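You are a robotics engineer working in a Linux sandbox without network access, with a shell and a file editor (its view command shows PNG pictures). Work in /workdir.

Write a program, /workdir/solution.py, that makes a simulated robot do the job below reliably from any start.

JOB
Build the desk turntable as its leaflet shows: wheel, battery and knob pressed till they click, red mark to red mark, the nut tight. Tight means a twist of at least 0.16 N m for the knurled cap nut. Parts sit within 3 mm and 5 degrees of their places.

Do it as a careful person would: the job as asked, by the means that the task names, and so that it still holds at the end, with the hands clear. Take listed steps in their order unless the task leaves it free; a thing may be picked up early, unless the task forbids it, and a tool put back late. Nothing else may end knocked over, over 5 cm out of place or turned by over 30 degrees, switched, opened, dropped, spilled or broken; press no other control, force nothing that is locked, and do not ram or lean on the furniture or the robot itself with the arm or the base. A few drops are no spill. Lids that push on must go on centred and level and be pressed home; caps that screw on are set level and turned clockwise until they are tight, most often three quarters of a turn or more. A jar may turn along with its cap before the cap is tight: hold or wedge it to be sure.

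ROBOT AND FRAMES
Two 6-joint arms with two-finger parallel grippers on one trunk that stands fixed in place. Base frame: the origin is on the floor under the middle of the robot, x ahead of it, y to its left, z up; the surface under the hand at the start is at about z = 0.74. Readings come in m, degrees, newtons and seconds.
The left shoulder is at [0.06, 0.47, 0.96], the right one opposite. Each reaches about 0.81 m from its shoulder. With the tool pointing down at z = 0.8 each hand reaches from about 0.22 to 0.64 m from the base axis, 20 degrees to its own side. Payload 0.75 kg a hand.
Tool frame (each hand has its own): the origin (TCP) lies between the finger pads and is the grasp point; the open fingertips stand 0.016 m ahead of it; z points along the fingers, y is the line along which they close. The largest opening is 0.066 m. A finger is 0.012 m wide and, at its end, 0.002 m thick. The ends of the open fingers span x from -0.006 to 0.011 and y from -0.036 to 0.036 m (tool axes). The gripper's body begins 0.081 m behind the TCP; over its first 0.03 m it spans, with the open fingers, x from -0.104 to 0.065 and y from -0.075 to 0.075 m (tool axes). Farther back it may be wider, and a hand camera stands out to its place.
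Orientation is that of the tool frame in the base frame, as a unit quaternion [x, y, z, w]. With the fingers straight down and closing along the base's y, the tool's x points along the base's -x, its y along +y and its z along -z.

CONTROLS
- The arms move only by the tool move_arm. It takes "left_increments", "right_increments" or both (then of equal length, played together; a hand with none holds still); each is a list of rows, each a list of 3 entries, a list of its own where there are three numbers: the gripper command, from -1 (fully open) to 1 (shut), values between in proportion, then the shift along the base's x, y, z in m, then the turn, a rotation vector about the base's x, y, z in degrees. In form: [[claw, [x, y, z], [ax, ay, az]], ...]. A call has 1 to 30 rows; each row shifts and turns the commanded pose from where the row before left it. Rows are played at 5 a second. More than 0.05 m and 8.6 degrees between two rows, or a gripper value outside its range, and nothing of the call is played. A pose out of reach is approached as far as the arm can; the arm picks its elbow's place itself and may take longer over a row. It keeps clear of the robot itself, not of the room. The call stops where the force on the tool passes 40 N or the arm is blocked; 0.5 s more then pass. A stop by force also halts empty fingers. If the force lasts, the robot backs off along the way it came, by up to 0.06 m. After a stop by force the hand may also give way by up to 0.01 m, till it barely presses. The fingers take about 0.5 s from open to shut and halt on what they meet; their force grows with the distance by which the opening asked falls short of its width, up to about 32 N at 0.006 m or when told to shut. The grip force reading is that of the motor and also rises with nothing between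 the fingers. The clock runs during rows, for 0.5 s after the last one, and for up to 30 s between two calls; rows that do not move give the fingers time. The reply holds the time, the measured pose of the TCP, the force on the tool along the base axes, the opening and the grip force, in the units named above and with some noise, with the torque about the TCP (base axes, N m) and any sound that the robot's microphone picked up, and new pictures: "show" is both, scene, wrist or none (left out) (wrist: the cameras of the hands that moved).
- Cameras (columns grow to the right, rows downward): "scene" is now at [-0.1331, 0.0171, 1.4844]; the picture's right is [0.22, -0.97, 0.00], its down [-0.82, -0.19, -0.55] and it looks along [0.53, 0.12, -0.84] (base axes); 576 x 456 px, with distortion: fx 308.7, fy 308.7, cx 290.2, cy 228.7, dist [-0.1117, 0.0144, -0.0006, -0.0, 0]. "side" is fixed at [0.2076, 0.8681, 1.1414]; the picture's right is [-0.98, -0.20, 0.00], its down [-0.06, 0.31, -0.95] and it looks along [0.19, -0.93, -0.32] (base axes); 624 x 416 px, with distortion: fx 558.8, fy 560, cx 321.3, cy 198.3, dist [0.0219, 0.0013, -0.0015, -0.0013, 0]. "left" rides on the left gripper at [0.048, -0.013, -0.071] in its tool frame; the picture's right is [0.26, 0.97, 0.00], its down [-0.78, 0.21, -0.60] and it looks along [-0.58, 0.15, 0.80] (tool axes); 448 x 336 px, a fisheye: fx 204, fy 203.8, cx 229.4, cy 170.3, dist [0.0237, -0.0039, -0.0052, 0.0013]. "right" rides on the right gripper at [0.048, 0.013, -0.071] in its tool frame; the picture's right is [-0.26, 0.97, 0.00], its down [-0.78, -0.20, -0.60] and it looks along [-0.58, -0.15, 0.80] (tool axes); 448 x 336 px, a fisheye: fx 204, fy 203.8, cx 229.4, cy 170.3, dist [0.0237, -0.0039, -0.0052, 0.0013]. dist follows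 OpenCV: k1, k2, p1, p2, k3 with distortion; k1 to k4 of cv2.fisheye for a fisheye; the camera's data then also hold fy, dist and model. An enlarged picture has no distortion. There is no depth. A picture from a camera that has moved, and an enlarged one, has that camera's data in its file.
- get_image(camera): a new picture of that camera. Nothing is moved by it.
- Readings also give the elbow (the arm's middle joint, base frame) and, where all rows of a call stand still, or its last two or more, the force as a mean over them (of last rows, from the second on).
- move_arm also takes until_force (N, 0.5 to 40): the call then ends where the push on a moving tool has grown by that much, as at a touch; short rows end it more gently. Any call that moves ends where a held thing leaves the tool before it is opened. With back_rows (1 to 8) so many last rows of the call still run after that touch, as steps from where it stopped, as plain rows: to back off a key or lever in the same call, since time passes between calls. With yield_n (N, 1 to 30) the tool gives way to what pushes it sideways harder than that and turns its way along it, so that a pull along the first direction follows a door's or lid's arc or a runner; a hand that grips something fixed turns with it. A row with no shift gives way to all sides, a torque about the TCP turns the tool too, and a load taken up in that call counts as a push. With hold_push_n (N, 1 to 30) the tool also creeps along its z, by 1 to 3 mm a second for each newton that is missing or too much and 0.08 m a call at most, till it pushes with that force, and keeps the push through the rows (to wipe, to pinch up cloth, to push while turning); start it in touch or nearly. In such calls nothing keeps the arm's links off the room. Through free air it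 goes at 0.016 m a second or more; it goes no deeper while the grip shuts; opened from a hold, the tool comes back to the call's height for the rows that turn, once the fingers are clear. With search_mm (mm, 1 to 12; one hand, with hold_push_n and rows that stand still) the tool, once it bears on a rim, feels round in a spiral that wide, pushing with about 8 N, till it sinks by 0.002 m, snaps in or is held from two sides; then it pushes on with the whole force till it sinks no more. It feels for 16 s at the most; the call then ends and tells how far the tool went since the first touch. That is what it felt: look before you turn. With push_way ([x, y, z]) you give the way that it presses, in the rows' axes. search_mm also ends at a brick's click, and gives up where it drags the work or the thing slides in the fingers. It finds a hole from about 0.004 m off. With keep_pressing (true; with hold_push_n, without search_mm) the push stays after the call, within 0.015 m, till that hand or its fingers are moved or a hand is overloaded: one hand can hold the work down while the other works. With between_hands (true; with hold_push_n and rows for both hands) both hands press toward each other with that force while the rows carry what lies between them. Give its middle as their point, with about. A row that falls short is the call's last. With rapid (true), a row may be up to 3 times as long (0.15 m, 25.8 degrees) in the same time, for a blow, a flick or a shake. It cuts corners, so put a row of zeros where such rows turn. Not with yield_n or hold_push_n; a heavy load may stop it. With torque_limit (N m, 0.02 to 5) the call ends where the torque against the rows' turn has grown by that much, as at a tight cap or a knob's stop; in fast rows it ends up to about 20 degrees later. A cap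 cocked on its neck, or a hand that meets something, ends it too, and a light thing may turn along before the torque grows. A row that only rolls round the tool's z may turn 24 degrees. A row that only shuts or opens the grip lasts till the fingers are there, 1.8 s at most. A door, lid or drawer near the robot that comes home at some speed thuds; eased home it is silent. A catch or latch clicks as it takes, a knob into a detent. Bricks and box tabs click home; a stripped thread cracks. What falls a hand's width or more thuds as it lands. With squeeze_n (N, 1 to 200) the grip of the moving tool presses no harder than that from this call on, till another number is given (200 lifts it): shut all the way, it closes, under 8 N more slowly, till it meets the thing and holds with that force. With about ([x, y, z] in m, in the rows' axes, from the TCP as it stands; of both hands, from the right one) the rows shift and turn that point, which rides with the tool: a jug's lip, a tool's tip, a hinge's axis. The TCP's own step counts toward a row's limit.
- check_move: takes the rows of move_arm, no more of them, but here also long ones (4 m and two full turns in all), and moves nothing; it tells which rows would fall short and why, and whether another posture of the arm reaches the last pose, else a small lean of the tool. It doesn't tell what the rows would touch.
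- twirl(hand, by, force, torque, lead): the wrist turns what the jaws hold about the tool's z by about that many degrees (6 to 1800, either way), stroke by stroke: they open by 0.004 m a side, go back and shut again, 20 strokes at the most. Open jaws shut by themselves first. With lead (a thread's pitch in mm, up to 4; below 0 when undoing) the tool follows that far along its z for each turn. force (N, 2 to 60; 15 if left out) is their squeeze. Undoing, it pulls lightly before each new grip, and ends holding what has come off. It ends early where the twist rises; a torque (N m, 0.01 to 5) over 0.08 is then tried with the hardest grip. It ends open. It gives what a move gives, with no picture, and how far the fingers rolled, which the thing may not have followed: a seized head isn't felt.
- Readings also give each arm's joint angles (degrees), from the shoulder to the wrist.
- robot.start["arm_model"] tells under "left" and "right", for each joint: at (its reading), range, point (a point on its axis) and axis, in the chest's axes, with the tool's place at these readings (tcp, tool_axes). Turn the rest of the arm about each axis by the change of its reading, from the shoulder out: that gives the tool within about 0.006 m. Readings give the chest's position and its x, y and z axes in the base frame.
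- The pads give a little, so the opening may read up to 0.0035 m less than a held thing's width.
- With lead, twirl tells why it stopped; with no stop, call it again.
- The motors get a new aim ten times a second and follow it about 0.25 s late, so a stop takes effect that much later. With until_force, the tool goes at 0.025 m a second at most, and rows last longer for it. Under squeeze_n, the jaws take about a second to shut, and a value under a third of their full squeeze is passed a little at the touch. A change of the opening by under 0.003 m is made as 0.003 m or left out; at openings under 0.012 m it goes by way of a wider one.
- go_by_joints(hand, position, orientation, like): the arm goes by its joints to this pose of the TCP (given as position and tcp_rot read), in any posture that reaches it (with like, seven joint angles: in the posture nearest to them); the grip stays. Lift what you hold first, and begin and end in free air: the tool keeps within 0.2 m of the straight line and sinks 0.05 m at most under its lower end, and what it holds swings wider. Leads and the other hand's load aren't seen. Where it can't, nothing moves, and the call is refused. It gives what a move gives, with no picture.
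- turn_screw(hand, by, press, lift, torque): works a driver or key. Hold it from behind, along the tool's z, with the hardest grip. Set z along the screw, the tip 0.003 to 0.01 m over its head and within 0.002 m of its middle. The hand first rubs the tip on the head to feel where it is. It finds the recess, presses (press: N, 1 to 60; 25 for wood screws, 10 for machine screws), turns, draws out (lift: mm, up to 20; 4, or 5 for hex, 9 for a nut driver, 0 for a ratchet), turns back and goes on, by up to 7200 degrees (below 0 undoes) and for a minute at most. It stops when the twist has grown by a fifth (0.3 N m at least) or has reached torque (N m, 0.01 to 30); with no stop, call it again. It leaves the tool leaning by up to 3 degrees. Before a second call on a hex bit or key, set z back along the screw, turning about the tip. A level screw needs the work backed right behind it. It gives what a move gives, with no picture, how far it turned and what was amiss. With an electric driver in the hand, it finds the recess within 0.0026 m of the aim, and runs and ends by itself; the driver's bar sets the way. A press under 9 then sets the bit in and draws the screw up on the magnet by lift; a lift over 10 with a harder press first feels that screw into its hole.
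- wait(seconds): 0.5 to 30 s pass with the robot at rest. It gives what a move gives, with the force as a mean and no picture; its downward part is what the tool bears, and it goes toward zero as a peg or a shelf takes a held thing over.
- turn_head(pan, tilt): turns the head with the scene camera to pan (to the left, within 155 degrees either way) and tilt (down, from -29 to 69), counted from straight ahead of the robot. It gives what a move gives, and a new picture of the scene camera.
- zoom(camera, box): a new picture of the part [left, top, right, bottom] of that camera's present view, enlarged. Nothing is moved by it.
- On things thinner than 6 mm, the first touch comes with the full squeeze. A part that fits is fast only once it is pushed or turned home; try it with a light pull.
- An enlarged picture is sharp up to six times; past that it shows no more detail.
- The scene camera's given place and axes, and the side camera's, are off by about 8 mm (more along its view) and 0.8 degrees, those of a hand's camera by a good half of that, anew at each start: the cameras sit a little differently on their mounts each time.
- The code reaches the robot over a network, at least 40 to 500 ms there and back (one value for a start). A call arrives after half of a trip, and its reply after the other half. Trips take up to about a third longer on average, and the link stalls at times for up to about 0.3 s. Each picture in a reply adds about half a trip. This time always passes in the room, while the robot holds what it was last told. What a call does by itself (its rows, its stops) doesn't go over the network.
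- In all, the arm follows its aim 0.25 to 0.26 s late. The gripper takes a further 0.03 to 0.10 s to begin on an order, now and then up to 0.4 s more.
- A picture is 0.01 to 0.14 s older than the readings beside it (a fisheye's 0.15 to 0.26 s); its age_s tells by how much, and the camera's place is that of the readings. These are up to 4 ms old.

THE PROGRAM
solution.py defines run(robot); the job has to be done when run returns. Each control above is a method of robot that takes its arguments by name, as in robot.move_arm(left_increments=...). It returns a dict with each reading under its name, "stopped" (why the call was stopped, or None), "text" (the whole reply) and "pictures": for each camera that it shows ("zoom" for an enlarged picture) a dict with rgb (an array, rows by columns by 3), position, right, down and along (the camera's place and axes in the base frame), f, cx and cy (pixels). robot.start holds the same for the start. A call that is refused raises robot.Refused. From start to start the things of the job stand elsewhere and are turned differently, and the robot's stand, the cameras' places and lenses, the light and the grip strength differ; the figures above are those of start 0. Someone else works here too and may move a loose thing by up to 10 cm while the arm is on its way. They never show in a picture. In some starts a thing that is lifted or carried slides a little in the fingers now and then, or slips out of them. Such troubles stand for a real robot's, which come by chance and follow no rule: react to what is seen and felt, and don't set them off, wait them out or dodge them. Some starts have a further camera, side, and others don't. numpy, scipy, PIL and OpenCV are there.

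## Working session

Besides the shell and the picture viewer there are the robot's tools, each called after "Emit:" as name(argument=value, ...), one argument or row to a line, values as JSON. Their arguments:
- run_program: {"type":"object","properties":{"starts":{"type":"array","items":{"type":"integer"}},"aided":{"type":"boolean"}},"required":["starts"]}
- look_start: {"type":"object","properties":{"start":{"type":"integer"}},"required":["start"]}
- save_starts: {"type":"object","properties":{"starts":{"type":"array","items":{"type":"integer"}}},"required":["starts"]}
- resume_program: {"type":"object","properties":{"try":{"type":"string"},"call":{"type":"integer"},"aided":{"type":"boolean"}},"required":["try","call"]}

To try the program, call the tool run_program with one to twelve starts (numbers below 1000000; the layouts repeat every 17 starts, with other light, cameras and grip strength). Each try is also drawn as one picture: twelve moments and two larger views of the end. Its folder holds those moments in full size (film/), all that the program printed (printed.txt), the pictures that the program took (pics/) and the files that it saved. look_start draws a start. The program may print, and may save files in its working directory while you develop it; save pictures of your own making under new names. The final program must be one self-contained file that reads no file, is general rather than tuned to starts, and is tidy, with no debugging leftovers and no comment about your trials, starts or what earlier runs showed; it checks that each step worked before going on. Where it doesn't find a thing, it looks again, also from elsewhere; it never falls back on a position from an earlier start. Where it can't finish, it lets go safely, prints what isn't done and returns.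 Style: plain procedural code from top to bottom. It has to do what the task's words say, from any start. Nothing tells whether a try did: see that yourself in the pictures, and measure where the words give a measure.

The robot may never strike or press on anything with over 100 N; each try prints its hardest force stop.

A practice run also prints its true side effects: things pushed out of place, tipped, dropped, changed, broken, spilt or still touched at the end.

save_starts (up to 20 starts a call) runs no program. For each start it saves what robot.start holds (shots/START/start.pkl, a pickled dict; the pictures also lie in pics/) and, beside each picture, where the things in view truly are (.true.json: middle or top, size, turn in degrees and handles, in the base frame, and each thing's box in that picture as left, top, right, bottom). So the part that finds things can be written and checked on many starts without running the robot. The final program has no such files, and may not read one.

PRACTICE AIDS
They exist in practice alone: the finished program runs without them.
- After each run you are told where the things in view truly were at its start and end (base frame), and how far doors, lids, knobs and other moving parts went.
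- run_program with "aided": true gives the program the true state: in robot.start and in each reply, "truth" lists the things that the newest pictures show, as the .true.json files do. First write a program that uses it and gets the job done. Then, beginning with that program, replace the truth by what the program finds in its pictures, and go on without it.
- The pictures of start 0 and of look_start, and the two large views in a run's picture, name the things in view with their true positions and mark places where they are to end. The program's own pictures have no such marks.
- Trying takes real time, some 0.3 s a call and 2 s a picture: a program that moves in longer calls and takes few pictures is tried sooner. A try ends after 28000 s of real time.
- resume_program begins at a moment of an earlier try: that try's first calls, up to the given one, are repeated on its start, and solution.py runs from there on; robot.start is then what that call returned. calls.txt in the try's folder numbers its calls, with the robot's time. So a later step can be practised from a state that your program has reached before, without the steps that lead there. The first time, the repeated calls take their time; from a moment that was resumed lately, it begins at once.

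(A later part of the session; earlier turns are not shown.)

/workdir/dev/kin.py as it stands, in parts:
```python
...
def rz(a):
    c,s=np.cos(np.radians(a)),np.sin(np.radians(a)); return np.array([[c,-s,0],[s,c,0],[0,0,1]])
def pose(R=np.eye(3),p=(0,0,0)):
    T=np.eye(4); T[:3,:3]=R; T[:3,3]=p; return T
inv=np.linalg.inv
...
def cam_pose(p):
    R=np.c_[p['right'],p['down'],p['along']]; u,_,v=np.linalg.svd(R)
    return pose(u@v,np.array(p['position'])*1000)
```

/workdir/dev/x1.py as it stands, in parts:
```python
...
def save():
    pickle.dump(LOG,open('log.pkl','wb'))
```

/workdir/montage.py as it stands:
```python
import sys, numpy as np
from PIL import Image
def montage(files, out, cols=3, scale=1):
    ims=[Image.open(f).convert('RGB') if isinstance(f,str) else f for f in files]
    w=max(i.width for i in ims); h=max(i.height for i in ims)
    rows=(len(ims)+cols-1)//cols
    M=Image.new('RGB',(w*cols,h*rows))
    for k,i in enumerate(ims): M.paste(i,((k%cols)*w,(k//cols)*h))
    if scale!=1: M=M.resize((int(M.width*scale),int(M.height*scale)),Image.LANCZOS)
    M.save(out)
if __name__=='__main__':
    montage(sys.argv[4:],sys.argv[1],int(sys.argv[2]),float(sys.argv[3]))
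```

Emit:
run_program(
  starts=[0,9,15],
  aided=true,
)

```text
start 0: the program ran to its end; ended at 92 s after 90 calls; force stops 0; side effects: none; picture: runs/005_start0/film.png
truly, at the start (base frame, m): turntable base middle [0.54, 0.07, 0.781], turned -92.0 degrees; roller middle [0.498, 0.353, 0.752], turned -3.0 degrees; roller middle [0.425, 0.349, 0.752], turned 26.0 degrees; roller middle [0.439, 0.22, 0.753], turned 10.0 degrees; brass bearing middle [0.367, 0.147, 0.754], turned -140.0 degrees; stepper motor middle [0.395, 0.082, 0.76], turned -71.0 degrees; dotted platter middle [0.503, -0.162, 0.755], turned -92.0 degrees; wheel guard middle [0.373, -0.143, 0.768], turned -143.0 degrees; drive wheel middle [0.315, -0.06, 0.747], turned 167.0 degrees; knurled cap nut middle [0.288, -0.01, 0.748], turned 14.0 degrees; battery pack middle [0.385, 0.009, 0.751], turned -29.0 degrees; speed knob middle [0.303, 0.171, 0.75], turned 161.0 degrees; white plug middle [0.346, -0.329, 0.746], turned 0.0 degrees; white plug middle [0.3, -0.329, 0.746], turned 0.0 degrees; green plug middle [0.405, -0.329, 0.745], turned 0.0 degrees; green plug middle [0.451, -0.329, 0.745], turned 0.0 degrees
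truly, at the end (base frame, m): turntable base middle [0.54, 0.07, 0.781], turned -92.0 degrees; roller middle [0.498, 0.353, 0.752], turned -3.0 degrees; roller middle [0.425, 0.349, 0.752], turned 26.0 degrees; roller middle [0.439, 0.22, 0.753], turned 10.0 degrees; brass bearing middle [0.367, 0.147, 0.754], turned -140.0 degrees; stepper motor middle [0.395, 0.082, 0.76], turned -71.0 degrees; dotted platter middle [0.503, -0.162, 0.755], turned -92.0 degrees; wheel guard middle [0.373, -0.143, 0.768], turned -143.0 degrees; drive wheel middle [0.315, -0.06, 0.747], turned 167.0 degrees; knurled cap nut middle [0.288, -0.01, 0.748], turned 14.0 degrees; battery pack middle [0.385, 0.009, 0.751], turned -29.0 degrees; speed knob middle [0.303, 0.171, 0.75], turned 161.0 degrees; white lead middle [0.323, -0.444, 0.743]; white plug middle [0.3, -0.329, 0.746], turned 0.0 degrees; white plug middle [0.346, -0.329, 0.746], turned 0.0 degrees; green lead middle [0.428, -0.444, 0.743]
.4, 31.0] None 53.0
right [481.4 -22.9 860.8] err [-2.8 -2.5 -1.6] [ 0.2  1.3 -0.2] F [-11.7, -11.4, -1.6] q [45.1, 56.8, 0.0, 36.6, 5.2, 78.7, -25.6] None 55.5
right [473.3 -45.2 851.7] err [ -5.2  -4.3 -20. ] [-1.2  2.7  0.2] F [9.9, 8.5, -0.7] q [42.8, 46.7, 0.0, 62.4, 10.4, 58.8, -32.2] None 57.0
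right [401.4  22.9 866.5] err [-0.9 -4.5 -0.4] [0.1 0.3 0.2] F [-6.5, -11.2, -0.9] q [57.8, 46.5, 0.0, 55.9, -8.9, 65.3, 36.7] None 59.6
right [476.5 -50.1 857.8] err [-3.3 -3.3 -3.8] [-0.1  1.7  0.1] F [-3.8, -2.9, 0.0] q [42.5, 45.9, 0.0, 59.2, 8.9, 63.7, -32.2] None 62.6
right [433.5  22.7 871.2] err [-1.8 -3.4 -1.5] [0.2 1.1 0.4] F [-9.8, -12.9, -2.9] q [52.9, 54.6, 0.0, 39.0, -0.3, 76.0, 6.7] None 64.8
right [389.7  49.  854.1] err [ -3.   -5.7 -16.5] [-1.4  0.8  0.1] F [-1.9, -6.5, -2.4] q [62.7, 54.0, 0.0, 47.9, -17.2, 68.7, 59.2] None 67.1
right [431.9  -7.8 867.8] err [ -5.4  -4.8 -22.2] [-1.5  1.9 -0. ] F [-0.1, 0.7, -3.5] q [51.9, 50.0, 0.0, 52.2, -2.0, 70.7, 15.2] None 69.2
right [428.3  -9.3 865.1] err [ -4.4  -3.7 -19.2] [-1.3  2.3 -0.1] F [8.3, 9.6, -2.0] q [50.9, 43.4, 0.0, 65.7, 1.9, 56.1, -3.1] None 71.7
right [454.7 -40.3 868.3] err [-3.8 -2.1  0.3] [ 0.3  0.9 -0.1] F [-8.6, -8.6, -0.7] q [46.6, 44.5, 0.0, 58.5, 3.1, 67.3, -12.2] None 73.4
right [486.8 -63.8 863.5] err [-2.8 -1.6 -0. ] [ 0.1  1.6 -0.2] F [-7.5, -6.4, -0.8] q [41.3, 48.3, 0.0, 52.4, 7.3, 71.6, -35.6] None 75.3
right [431.5   6.5 851.3] err [-3.  -5.5 -5.3] [-0.4  1.2  0. ] F [-6.6, -8.3, -0.9] q [53.1, 48.7, 0.0, 55.3, -3.9, 63.8, 19.5] None 77.9
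right [433.1 -36.6 861.6] err [ -4.7  -4.1 -17. ] [-1.4  2.3 -0.2] F [7.9, 8.7, -1.1] q [48.1, 39.0, 0.0, 74.6, 4.7, 50.4, -11.3] None 80.3
right [431.1 -16.7 883.6] err [-2.  -3.8  0.2] [ 0.2  1.  -0.1] F [-9.0, -10.4, -1.9] q [50.4, 44.9, 0.0, 54.5, 0.6, 71.5, 2.0] None 82.0
right [ 330 -250  950] err [ 0.6  3.1 -1.4] [0.2 1.  0.4] F [5.2, 5.1, -0.5] q [39.0, 2.6, 0.0, 108.6, 0.9, 69.4, 8.3] None 84.3
right [ 330 -250  950] err [-0.8  1.7 -1.5] [0.  1.2 0.3] F [5.4, 4.6, -0.7] q [39.0, 2.4, 0.0, 108.9, 0.9, 69.6, 8.3] None 85.8
right [ 330 -250  950] err [-1.9  0.4 -1.7] [0.  1.3 0. ] F [5.8, 3.2, 0.1] q [39.0, 2.2, 0.0, 109.2, 0.8, 69.6, 8.7] None 87.8
right [ 330 -250  950] err [-1.9  0.  -1.7] [-0.1  1.2  0. ] F [3.9, 3.4, -1.4] q [39.0, 2.2, 0.0, 109.2, 0.7, 69.6, 8.7] None 89.7
right [ 300 -420 1020] err [1.9 2.5 4.4] [0.5 0.3 0.2] F [5.0, 1.2, 1.1] q [11.8, -20.6, 0.0, 117.8, 0.6, 83.0, 11.5] None 91.6
real 106.4806125164032

start 9: the program ran to its end; ended at 105 s after 90 calls; force stops 0; side effects: none; picture: runs/005_start9/film.png
truly, at the start (base frame, m): turntable base middle [0.484, -0.009, 0.781], turned -81.0 degrees; roller middle [0.325, -0.019, 0.752], turned -98.0 degrees; roller middle [0.51, 0.236, 0.752], turned 71.0 degrees; roller middle [0.296, 0.061, 0.752], turned 167.0 degrees; brass bearing middle [0.337, 0.227, 0.754], turned -109.0 degrees; stepper motor middle [0.303, 0.132, 0.76], turned 114.0 degrees; dotted platter middle [0.498, -0.281, 0.755], turned -9.0 degrees; wheel guard middle [0.328, -0.12, 0.768], turned -80.0 degrees; drive wheel middle [0.262, 0.234, 0.747], turned -52.0 degrees; knurled cap nut middle [0.267, 0.011, 0.748], turned -41.0 degrees; battery pack middle [0.316, -0.183, 0.751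], turned -106.0 degrees; speed knob middle [0.317, -0.25, 0.75], turned -159.0 degrees; roller holder middle [0.473, 0.185, 0.756], turned -90.0 degrees; white plug middle [0.296, -0.429, 0.746], turned 0.0 degrees; white plug middle [0.25, -0.429, 0.746], turned 0.0 degrees; green plug middle [0.355, -0.429, 0.745], turned 0.0 degrees
truly, at the end (base frame, m): turntable base middle [0.484, -0.009, 0.781], turned -81.0 degrees; roller middle [0.325, -0.019, 0.752], turned -98.0 degrees; roller middle [0.51, 0.236, 0.752], turned 71.0 degrees; roller middle [0.296, 0.061, 0.752], turned 167.0 degrees; brass bearing middle [0.337, 0.227, 0.754], turned -109.0 degrees; stepper motor middle [0.303, 0.132, 0.76], turned 114.0 degrees; dotted platter middle [0.498, -0.281, 0.755], turned -9.0 degrees; wheel guard middle [0.328, -0.12, 0.768], turned -80.0 degrees; drive wheel middle [0.262, 0.234, 0.747], turned -52.0 degrees; knurled cap nut middle [0.267, 0.011, 0.748], turned -41.0 degrees; battery pack middle [0.316, -0.183, 0.751], turned -106.0 degrees; speed knob middle [0.317, -0.25, 0.75], turned -159.0 degrees; white plug middle [0.296, -0.429, 0.746], turned 0.0 degrees; white plug middle [0.25, -0.429, 0.746], turned 0.0 degrees; green plug middle [0.355, -0.429, 0.745], turned 0.0 degrees; copper heat sink middle [0.408, 0.45, 0.757], turned -84.0 degrees
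right [451.9 -92.5 886.7] err [-4.6 -1.8  0.6] [ 0.1  1.8 -0.1] F [-7.6, -7.5, -0.6] q [43.2, 42.0, 0.0, 58.8, 2.4, 79.3, -43.8] None 61.2
right [399.6  12.  853.6] err [-1.2 -4.9 -1.4] [ 0.1 -0.1 -0.1] F [-7.7, -10.7, -0.5] q [55.4, 54.8, 0.0, 41.4, -2.3, 81.7, 50.7] None 65.0
right [350.2 -62.7 880.1] err [ -3.   -6.3 -14.8] [-1.3  1.4 -0.5] F [5.2, 7.4, -0.9] q [56.4, 29.1, 0.0, 86.7, -5.8, 57.2, 33.4] None 67.2
right [326.4  16.1 851.8] err [-1.4 -3.6 -2.2] [0.2 0.1 0.4] F [-2.0, -7.9, -0.8] q [67.8, 39.1, 0.0, 74.4, -21.9, 57.4, 70.8] None 70.1
right [353.7  44.1 851.2] err [-2.6 -2.9 -1.9] [ 0.  -0.5  0.7] F [-5.4, -11.7, 0.1] q [65.6, 50.2, 0.0, 52.6, -16.7, 70.7, 70.6] None 72.1
right [ 462.9 -106.6  879. ] err [-4.8 -1.9 -4.9] [ 0.   1.6 -0. ] F [-6.6, -5.8, -1.1] q [40.7, 41.1, 0.0, 63.0, 4.4, 74.6, -52.7] None 76.0
right [ 424.4 -103.1  860.4] err [ -2.9  -6.4 -18.3] [-1.2  2.8  0.3] F [6.3, 5.8, -2.4] q [42.8, 35.1, 0.0, 80.9, 6.4, 58.7, -30.8] None 78.2
right [ 416.4 -125.4  851. ] err [ -6.   -3.7 -14.4] [-0.7  2.4  0.2] F [5.7, 5.0, -2.2] q [40.3, 28.4, 0.0, 95.4, 13.9, 44.4, -39.4] None 80.8
right [405.2 -50.4 856.5] err [-1.8 -4.1 -0.2] [ 0.4  0.7 -0. ] F [-4.7, -7.5, -0.1] q [50.3, 40.8, 0.0, 67.2, 0.4, 68.4, 7.7] None 83.2
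right [343.9 -56.3 865.8] err [ -2.8  -6.1 -15.3] [-1.   1.3  0.3] F [4.2, 7.0, -2.2] q [58.6, 28.8, 0.0, 91.2, -10.6, 49.5, 40.7] None 85.3
right [ 419.7 -130.4  857.2] err [-6.4 -3.  -3.1] [0.2 1.5 0. ] F [-4.8, -3.7, -0.1] q [40.2, 27.1, 0.0, 93.4, 11.4, 48.7, -38.0] None 88.0
right [376.2 -57.1 870.7] err [-2.5 -4.2  1.4] [0.7 0.4 0.1] F [-4.7, -6.9, 0.1] q [52.8, 30.2, 0.0, 83.8, -0.8, 55.0, 7.2] None 91.2
right [ 467.4 -148.4  886.6] err [-4.4 -0.7  0.3] [ 0.1  1.3 -0. ] F [-8.3, -4.6, -0.2] q [35.5, 34.2, 0.0, 73.3, 8.5, 69.7, -62.5] None 94.2
right [ 330 -250  950] err [-0.3  0.1 -2.6] [ 0.1  1.  -0.1] F [6.0, 3.8, 0.0] q [38.8, 2.3, 0.0, 109.2, 0.7, 69.2, 8.6] None 97.2
right [ 330 -250  950] err [-0.7 -0.1 -2.6] [-0.   1.1 -0.1] F [5.3, 3.4, -1.5] q [38.9, 2.3, 0.0, 109.3, 0.7, 69.3, 8.6] None 98.8
right [ 330 -250  950] err [-1.4 -0.7 -2.8] [-0.2  1.   0. ] F [5.0, 4.2, 0.1] q [38.9, 2.2, 0.0, 109.4, 0.6, 69.3, 8.7] None 101.0
right [ 330 -250  950] err [-1.8 -0.7 -2.7] [-0.1  0.9 -0.1] F [5.6, 3.5, -1.1] q [39.0, 2.1, 0.0, 109.5, 0.6, 69.3, 8.8] None 103.1
right [ 300 -420 1020] err [0.2 3.1 1.7] [0.6 0.  0.2] F [4.3, 1.5, 1.0] q [12.0, -21.0, 0.0, 118.6, 0.6, 82.2, 11.7] None 105.3
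real 116.02504634857178

start 15: the program ran to its end; ended at 116 s after 90 calls; force stops 0; side effects: none; picture: runs/005_start15/film.png
truly, at the start (base frame, m): turntable base middle [0.473, 0.035, 0.781], turned -90.0 degrees; roller middle [0.347, 0.247, 0.752], turned -178.0 degrees; roller middle [0.585, 0.245, 0.752], turned -117.0 degrees; roller middle [0.522, 0.19, 0.751], turned -114.0 degrees; brass bearing middle [0.279, 0.056, 0.754], turned 26.0 degrees; stepper motor middle [0.332, 0.072, 0.76], turned 20.0 degrees; dotted platter middle [0.52, -0.213, 0.755], turned 32.0 degrees; wheel guard middle [0.27, 0.243, 0.768], turned 162.0 degrees; drive wheel middle [0.305, -0.035, 0.747], turned 70.0 degrees; knurled cap nut middle [0.378, -0.183, 0.748], turned -51.0 degrees; battery pack middle [0.319, -0.13, 0.751], turned -178.0 degrees; speed knob middle [0.314, -0.191, 0.75], turned -50.0 degrees; roller holder middle [0.473, 0.235, 0.756], turned -90.0 degrees; green plug middle [0.355, -0.379, 0.745], turned 0.0 degrees; green plug middle [0.401, -0.379, 0.745], turned 0.0 degrees; white plug middle [0.296, -0.379, 0.746], turned 0.0 degrees
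truly, at the end (base frame, m): turntable base middle [0.473, 0.035, 0.781], turned -90.0 degrees; roller middle [0.347, 0.247, 0.752], turned -178.0 degrees; roller middle [0.585, 0.245, 0.752], turned -117.0 degrees; roller middle [0.522, 0.19, 0.751], turned -114.0 degrees; brass bearing middle [0.279, 0.056, 0.754], turned 26.0 degrees; stepper motor middle [0.332, 0.072, 0.76], turned 20.0 degrees; dotted platter middle [0.52, -0.213, 0.755], turned 32.0 degrees; wheel guard middle [0.27, 0.243, 0.768], turned 162.0 degrees; drive wheel middle [0.305, -0.035, 0.747], turned 70.0 degrees; knurled cap nut middle [0.378, -0.183, 0.748], turned -51.0 degrees; battery pack middle [0.319, -0.13, 0.751], turned -178.0 degrees; speed knob middle [0.314, -0.191, 0.75], turned -50.0 degrees; white plug middle [0.296, -0.379, 0.746], turned 0.0 degrees; white plug middle [0.25, -0.379, 0.746], turned 0.0 degrees; green plug middle [0.355, -0.379, 0.745], turned 0.0 degrees; white lead middle [0.273, -0.493, 0.743]
None 65.0
right [419.1 -39.6 881.2] err [ -3.8  -3.  -20.6] [-1.4  2.6  0.1] F [4.8, 6.3, -2.9] q [49.3, 46.8, 0.0, 55.0, 2.7, 77.5, -25.7] None 68.2
right [440.1 -46.4 887.1] err [-3.4 -0.7  0.2] [ 0.4  1.9 -0.3] F [-9.4, -10.6, -1.4] q [47.4, 49.4, 0.0, 45.0, 2.6, 85.5, -39.3] None 70.4
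right [340.6 -17.  880.9] err [ -1.   -4.3 -17.6] [-1.3  1.1  0.5] F [5.6, 9.4, -0.4] q [60.1, 35.9, 0.0, 75.2, -6.2, 62.1, 36.0] None 73.7
right [317.1  61.2 852.9] err [ 1.6 -0.3  2.7] [ 0.2 -0.4  0.3] F [-4.2, -11.5, 0.9] q [70.4, 47.9, 0.0, 56.8, -21.0, 66.4, 70.1] None 77.2
right [450.9 -60.5 879.4] err [-1.3 -0.3 -0.5] [0.  1.8 0. ] F [-0.4, -0.3, 1.2] q [44.9, 47.7, 0.0, 49.9, 4.4, 80.9, -48.1] None 81.1
right [413.3 -56.9 861. ] err [ -0.4  -5.6 -19.4] [-0.9  2.6  0.2] F [8.0, 8.5, -2.5] q [47.2, 40.0, 0.0, 71.9, 5.8, 61.9, -25.8] None 83.5
right [405.2 -79.3 852. ] err [ -3.2  -4.1 -17.7] [-0.8  2.5  0.4] F [5.5, 6.1, -2.3] q [45.2, 32.8, 0.0, 88.0, 11.8, 46.7, -32.8] None 85.5
right [395.1  -4.3 856.9] err [ 0.8 -3.4  1.2] [ 0.7  0.4 -0.1] F [-7.8, -11.1, -0.1] q [54.0, 48.1, 0.0, 53.2, 0.0, 74.6, 11.6] None 89.0
right [334.3 -10.6 866.7] err [ -1.1  -6.2 -16.9] [-1.1  1.1  0.4] F [5.6, 8.8, -1.6] q [62.2, 35.1, 0.0, 80.1, -10.8, 54.9, 43.5] None 91.4
right [408.4 -84.2 858. ] err [-3.9 -4.6 -8.1] [-0.4  1.9  0.3] F [-4.4, -3.7, -1.6] q [45.0, 31.7, 0.0, 86.1, 9.6, 51.2, -32.0] None 94.3
right [365.9 -11.  871.4] err [-1.8 -4.6  1.8] [0.9 0.7 0.2] F [-4.9, -7.8, -0.4] q [56.6, 36.0, 0.0, 73.1, -1.1, 59.7, 11.0] None 96.9
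right [ 455.3 -102.4  887.3] err [-3.5 -1.7  1.7] [ 0.3  1.7 -0.1] F [-8.2, -6.9, -1.9] q [40.1, 38.1, 0.0, 65.9, 8.4, 72.6, -57.3] None 101.0
right [371.1 -24.3 879.4] err [-0.2 -6.5 -2. ] [ 0.5  0.7 -0. ] F [-4.3, -7.3, -0.9] q [54.9, 38.2, 0.0, 67.8, -0.6, 69.0, 15.5] None 104.3
right [ 330 -250  950] err [ 0.1 -1.  -5.3] [0.2 0.9 0.2] F [5.7, 4.8, -0.8] q [38.6, 2.3, 0.0, 109.8, 0.9, 68.4, 8.0] None 107.0
right [ 330 -250  950] err [-0.4 -1.5 -5.2] [0.2 0.9 0.1] F [5.4, 5.2, -0.3] q [38.5, 2.2, 0.0, 109.9, 0.9, 68.5, 8.1] None 108.6
right [ 330 -250  950] err [-0.8 -2.1 -5.3] [0.2 0.9 0.1] F [4.8, 3.6, -1.6] q [38.5, 2.2, 0.0, 110.0, 0.8, 68.5, 8.1] None 111.0
right [ 330 -250  950] err [-0.8 -2.4 -5.1] [0.1 0.9 0.1] F [3.9, 2.3, -1.1] q [38.5, 2.1, 0.0, 110.0, 0.7, 68.5, 8.1] None 113.4
right [ 300 -420 1020] err [4.6 0.3 0.1] [ 0.9  0.1 -0.1] F [5.6, 1.8, 1.2] q [10.9, -20.1, 0.0, 118.3, 0.9, 81.8, 10.9] None 115.9
real 124.45675802230835
```

```bash
cd /workdir; ls runs; tail -n1 runs/00[567]*/printed.txt; ls -la --time-style=full-iso runs/00[567]*/{solution.py,log.pkl}
```

```text
002_start1
003_start0
004_start0
005_start0
005_start15
005_start9
==> runs/005_start0/printed.txt <==
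real 106.4806125164032

==> runs/005_start15/printed.txt <==
real 124.45675802230835

==> runs/005_start9/printed.txt <==
real 116.02504634857178
-rw-r--r-- 1 agent agent 33704944 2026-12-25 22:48:59.140146379 +0000 runs/005_start0/log.pkl
-rw-r--r-- 1 agent agent     1379 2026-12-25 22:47:11.799841204 +0000 runs/005_start0/solution.py
-rw-r--r-- 1 agent agent 33701913 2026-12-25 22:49:18.824147209 +0000 runs/005_start15/log.pkl
-rw-r--r-- 1 agent agent     1379 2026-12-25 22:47:13.637966358 +0000 runs/005_start15/solution.py
-rw-r--r-- 1 agent agent 33701190 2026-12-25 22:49:10.156146843 +0000 runs/005_start9/log.pkl
-rw-r--r-- 1 agent agent     1379 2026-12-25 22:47:13.432263141 +0000 runs/005_start9/solution.py
```

```bash
cd /workdir
python3 - <<'E'
import pickle,sys
from PIL import Image
from montage import montage
L=pickle.load(open('runs/005_start15/log.pkl','rb'))
ims=[(i,l['tag'],l['r']['pictures']['zoom']) for i,l in enumerate(L) if l['name']=='zoom']
print([(i,t,round(p['f'])) for i,t,p in ims])
sel=[p for i,t,p in ims if t.startswith('base') and p['f']>600][:10]+[p for i,t,p in ims if t.startswith('base') and p['f']<600][3:5]
montage([Image.fromarray(p['rgb']) for p in sel],'v/a.png',4,1.05)
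E
```

```text
[(4, 'scene', 1967), (5, 'scene', 913), (6, 'scene', 913), (8, 'base left', 428), (10, 'base left', 412), (12, 'base left', 399), (14, 'base left', 415), (15, 'base left', 931), (16, 'base left', 1004), (18, 'base left', 431), (20, 'base left', 354), (22, 'base left', 414), (24, 'base left', 376), (25, 'base left', 766), (26, 'base left', 1057), (28, 'base left', 456), (30, 'base left', 412), (32, 'base left', 403), (34, 'base left', 394), (35, 'base left', 838), (36, 'base left', 1034), (38, 'base left', 444), (40, 'base left', 424), (43, 'fingers left', 345), (45, 'fingers left', 345), (47, 'fingers left', 345), (50, 'base right', 382), (52, 'base right', 367), (54, 'base right', 401), (56, 'base right', 434), (57, 'base right', 1040), (58, 'base right', 998), (60, 'base right', 452), (62, 'base right', 404), (64, 'base right', 365), (66, 'base right', 394), (67, 'base right', 1082), (68, 'base right', 756), (70, 'base right', 362), (72, 'base right', 426), (74, 'base right', 421), (76, 'base right', 414), (77, 'base right', 1069), (78, 'base right', 860), (80, 'base right', 472), (82, 'base right', 428), (85, 'fingers right', 345), (87, 'fingers right', 345), (89, 'fingers right', 345)]
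```

View /workdir/v/a.png

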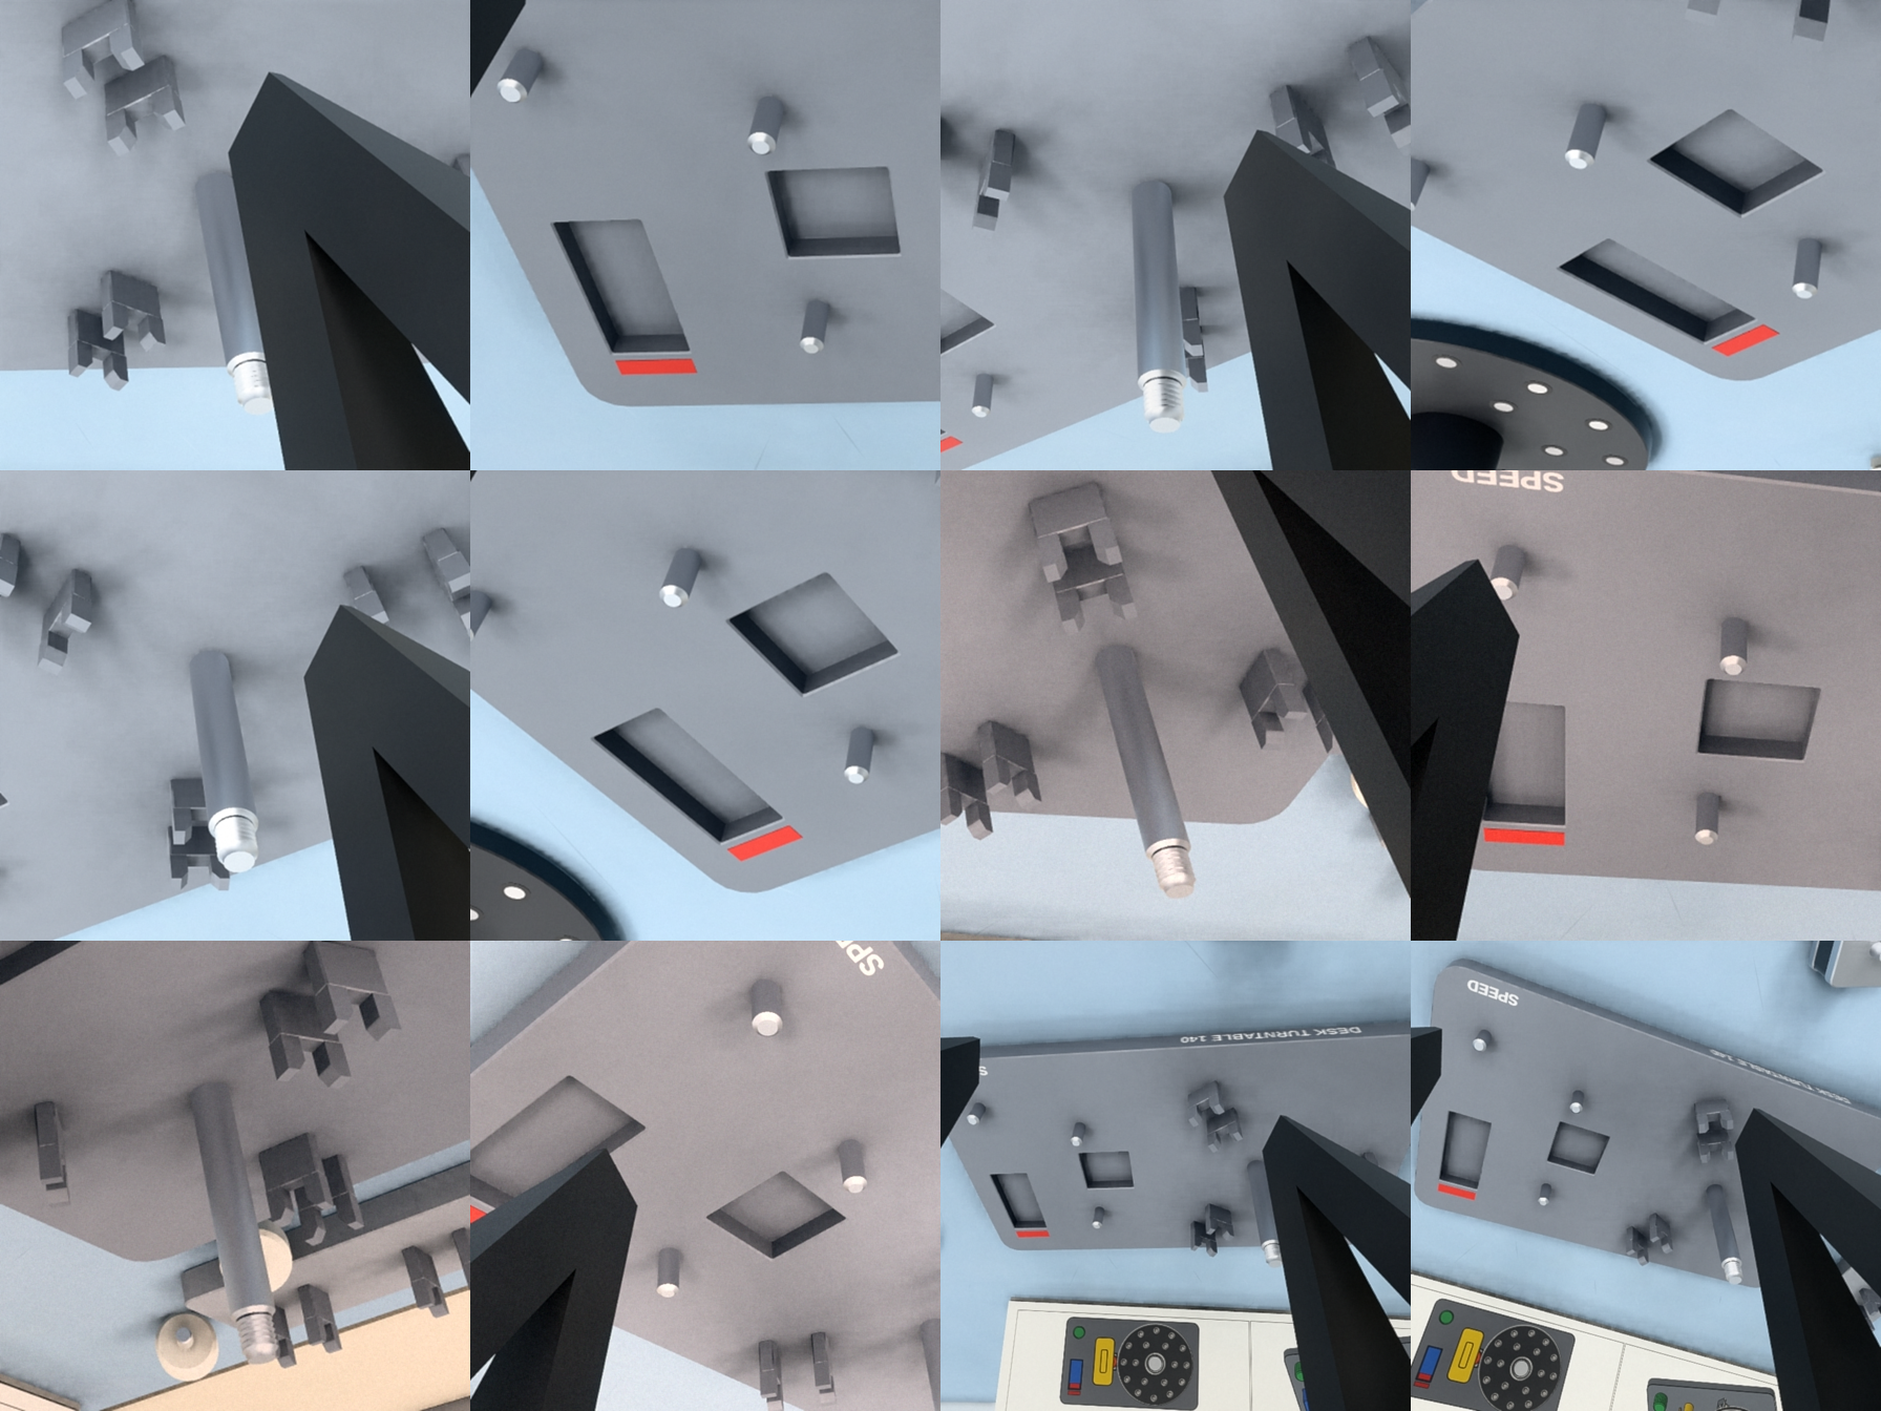

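```bash
cd /workdir; cat > dev/ortho.py <<'E'
import numpy as np, cv2
from kin import *
def ortho(p,X,z,xr,yr,ppm=5,grid=10,C=None):
    C=cam_pose(p) if C is None else C
    xs=np.arange(xr[0],xr[1],1/ppm); ys=np.arange(yr[1],yr[0],-1/ppm)
    U,V=np.meshgrid(xs,ys); P=np.stack([U,V,np.full_like(U,z)],-1)
    M=inv(C)@X; c=P@M[:3,:3].T+M[:3,3]
    u=(p['f']*c[...,0]/c[...,2]+p['cx']-0.5).astype('f4'); v=(p['f']*c[...,1]/c[...,2]+p['cy']-0.5).astype('f4')
    im=cv2.remap(p['rgb'],u,v,cv2.INTER_CUBIC); o=im.copy()
    for x in range(int(np.ceil(xr[0]/grid))*grid,int(xr[1]),grid):
        cv2.line(o,(int((x-xr[0])*ppm),0),(int((x-xr[0])*ppm),o.shape[0]),(255,255,0),1); cv2.putText(im,str(x),(int((x-xr[0])*ppm)-8,12),0,0.35,(255,0,0))
    for y in range(int(np.ceil(yr[0]/grid))*grid,int(yr[1]),grid):
        cv2.line(o,(0,int((yr[1]-y)*ppm)),(o.shape[1],int((yr[1]-y)*ppm)),(255,255,0),1); cv2.putText(im,str(y),(0,int((yr[1]-y)*ppm)+4),0,0.35,(255,0,0))
    return cv2.addWeighted(im,0.8,o,0.2,0)
E
python3 - <<'E'
import sys; sys.path.insert(0,'dev')
from ortho import *
import pickle
from PIL import Image
L=pickle.load(open('runs/005_start15/log.pkl','rb'))
p=L[4]['r']['pictures']['zoom']
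Image.fromarray(ortho(p,pose(rz(-90),[473,35,740]),12,(-150,150),(-95,125),5)).save('v/a.png')
E
```

```text
(no output)
```

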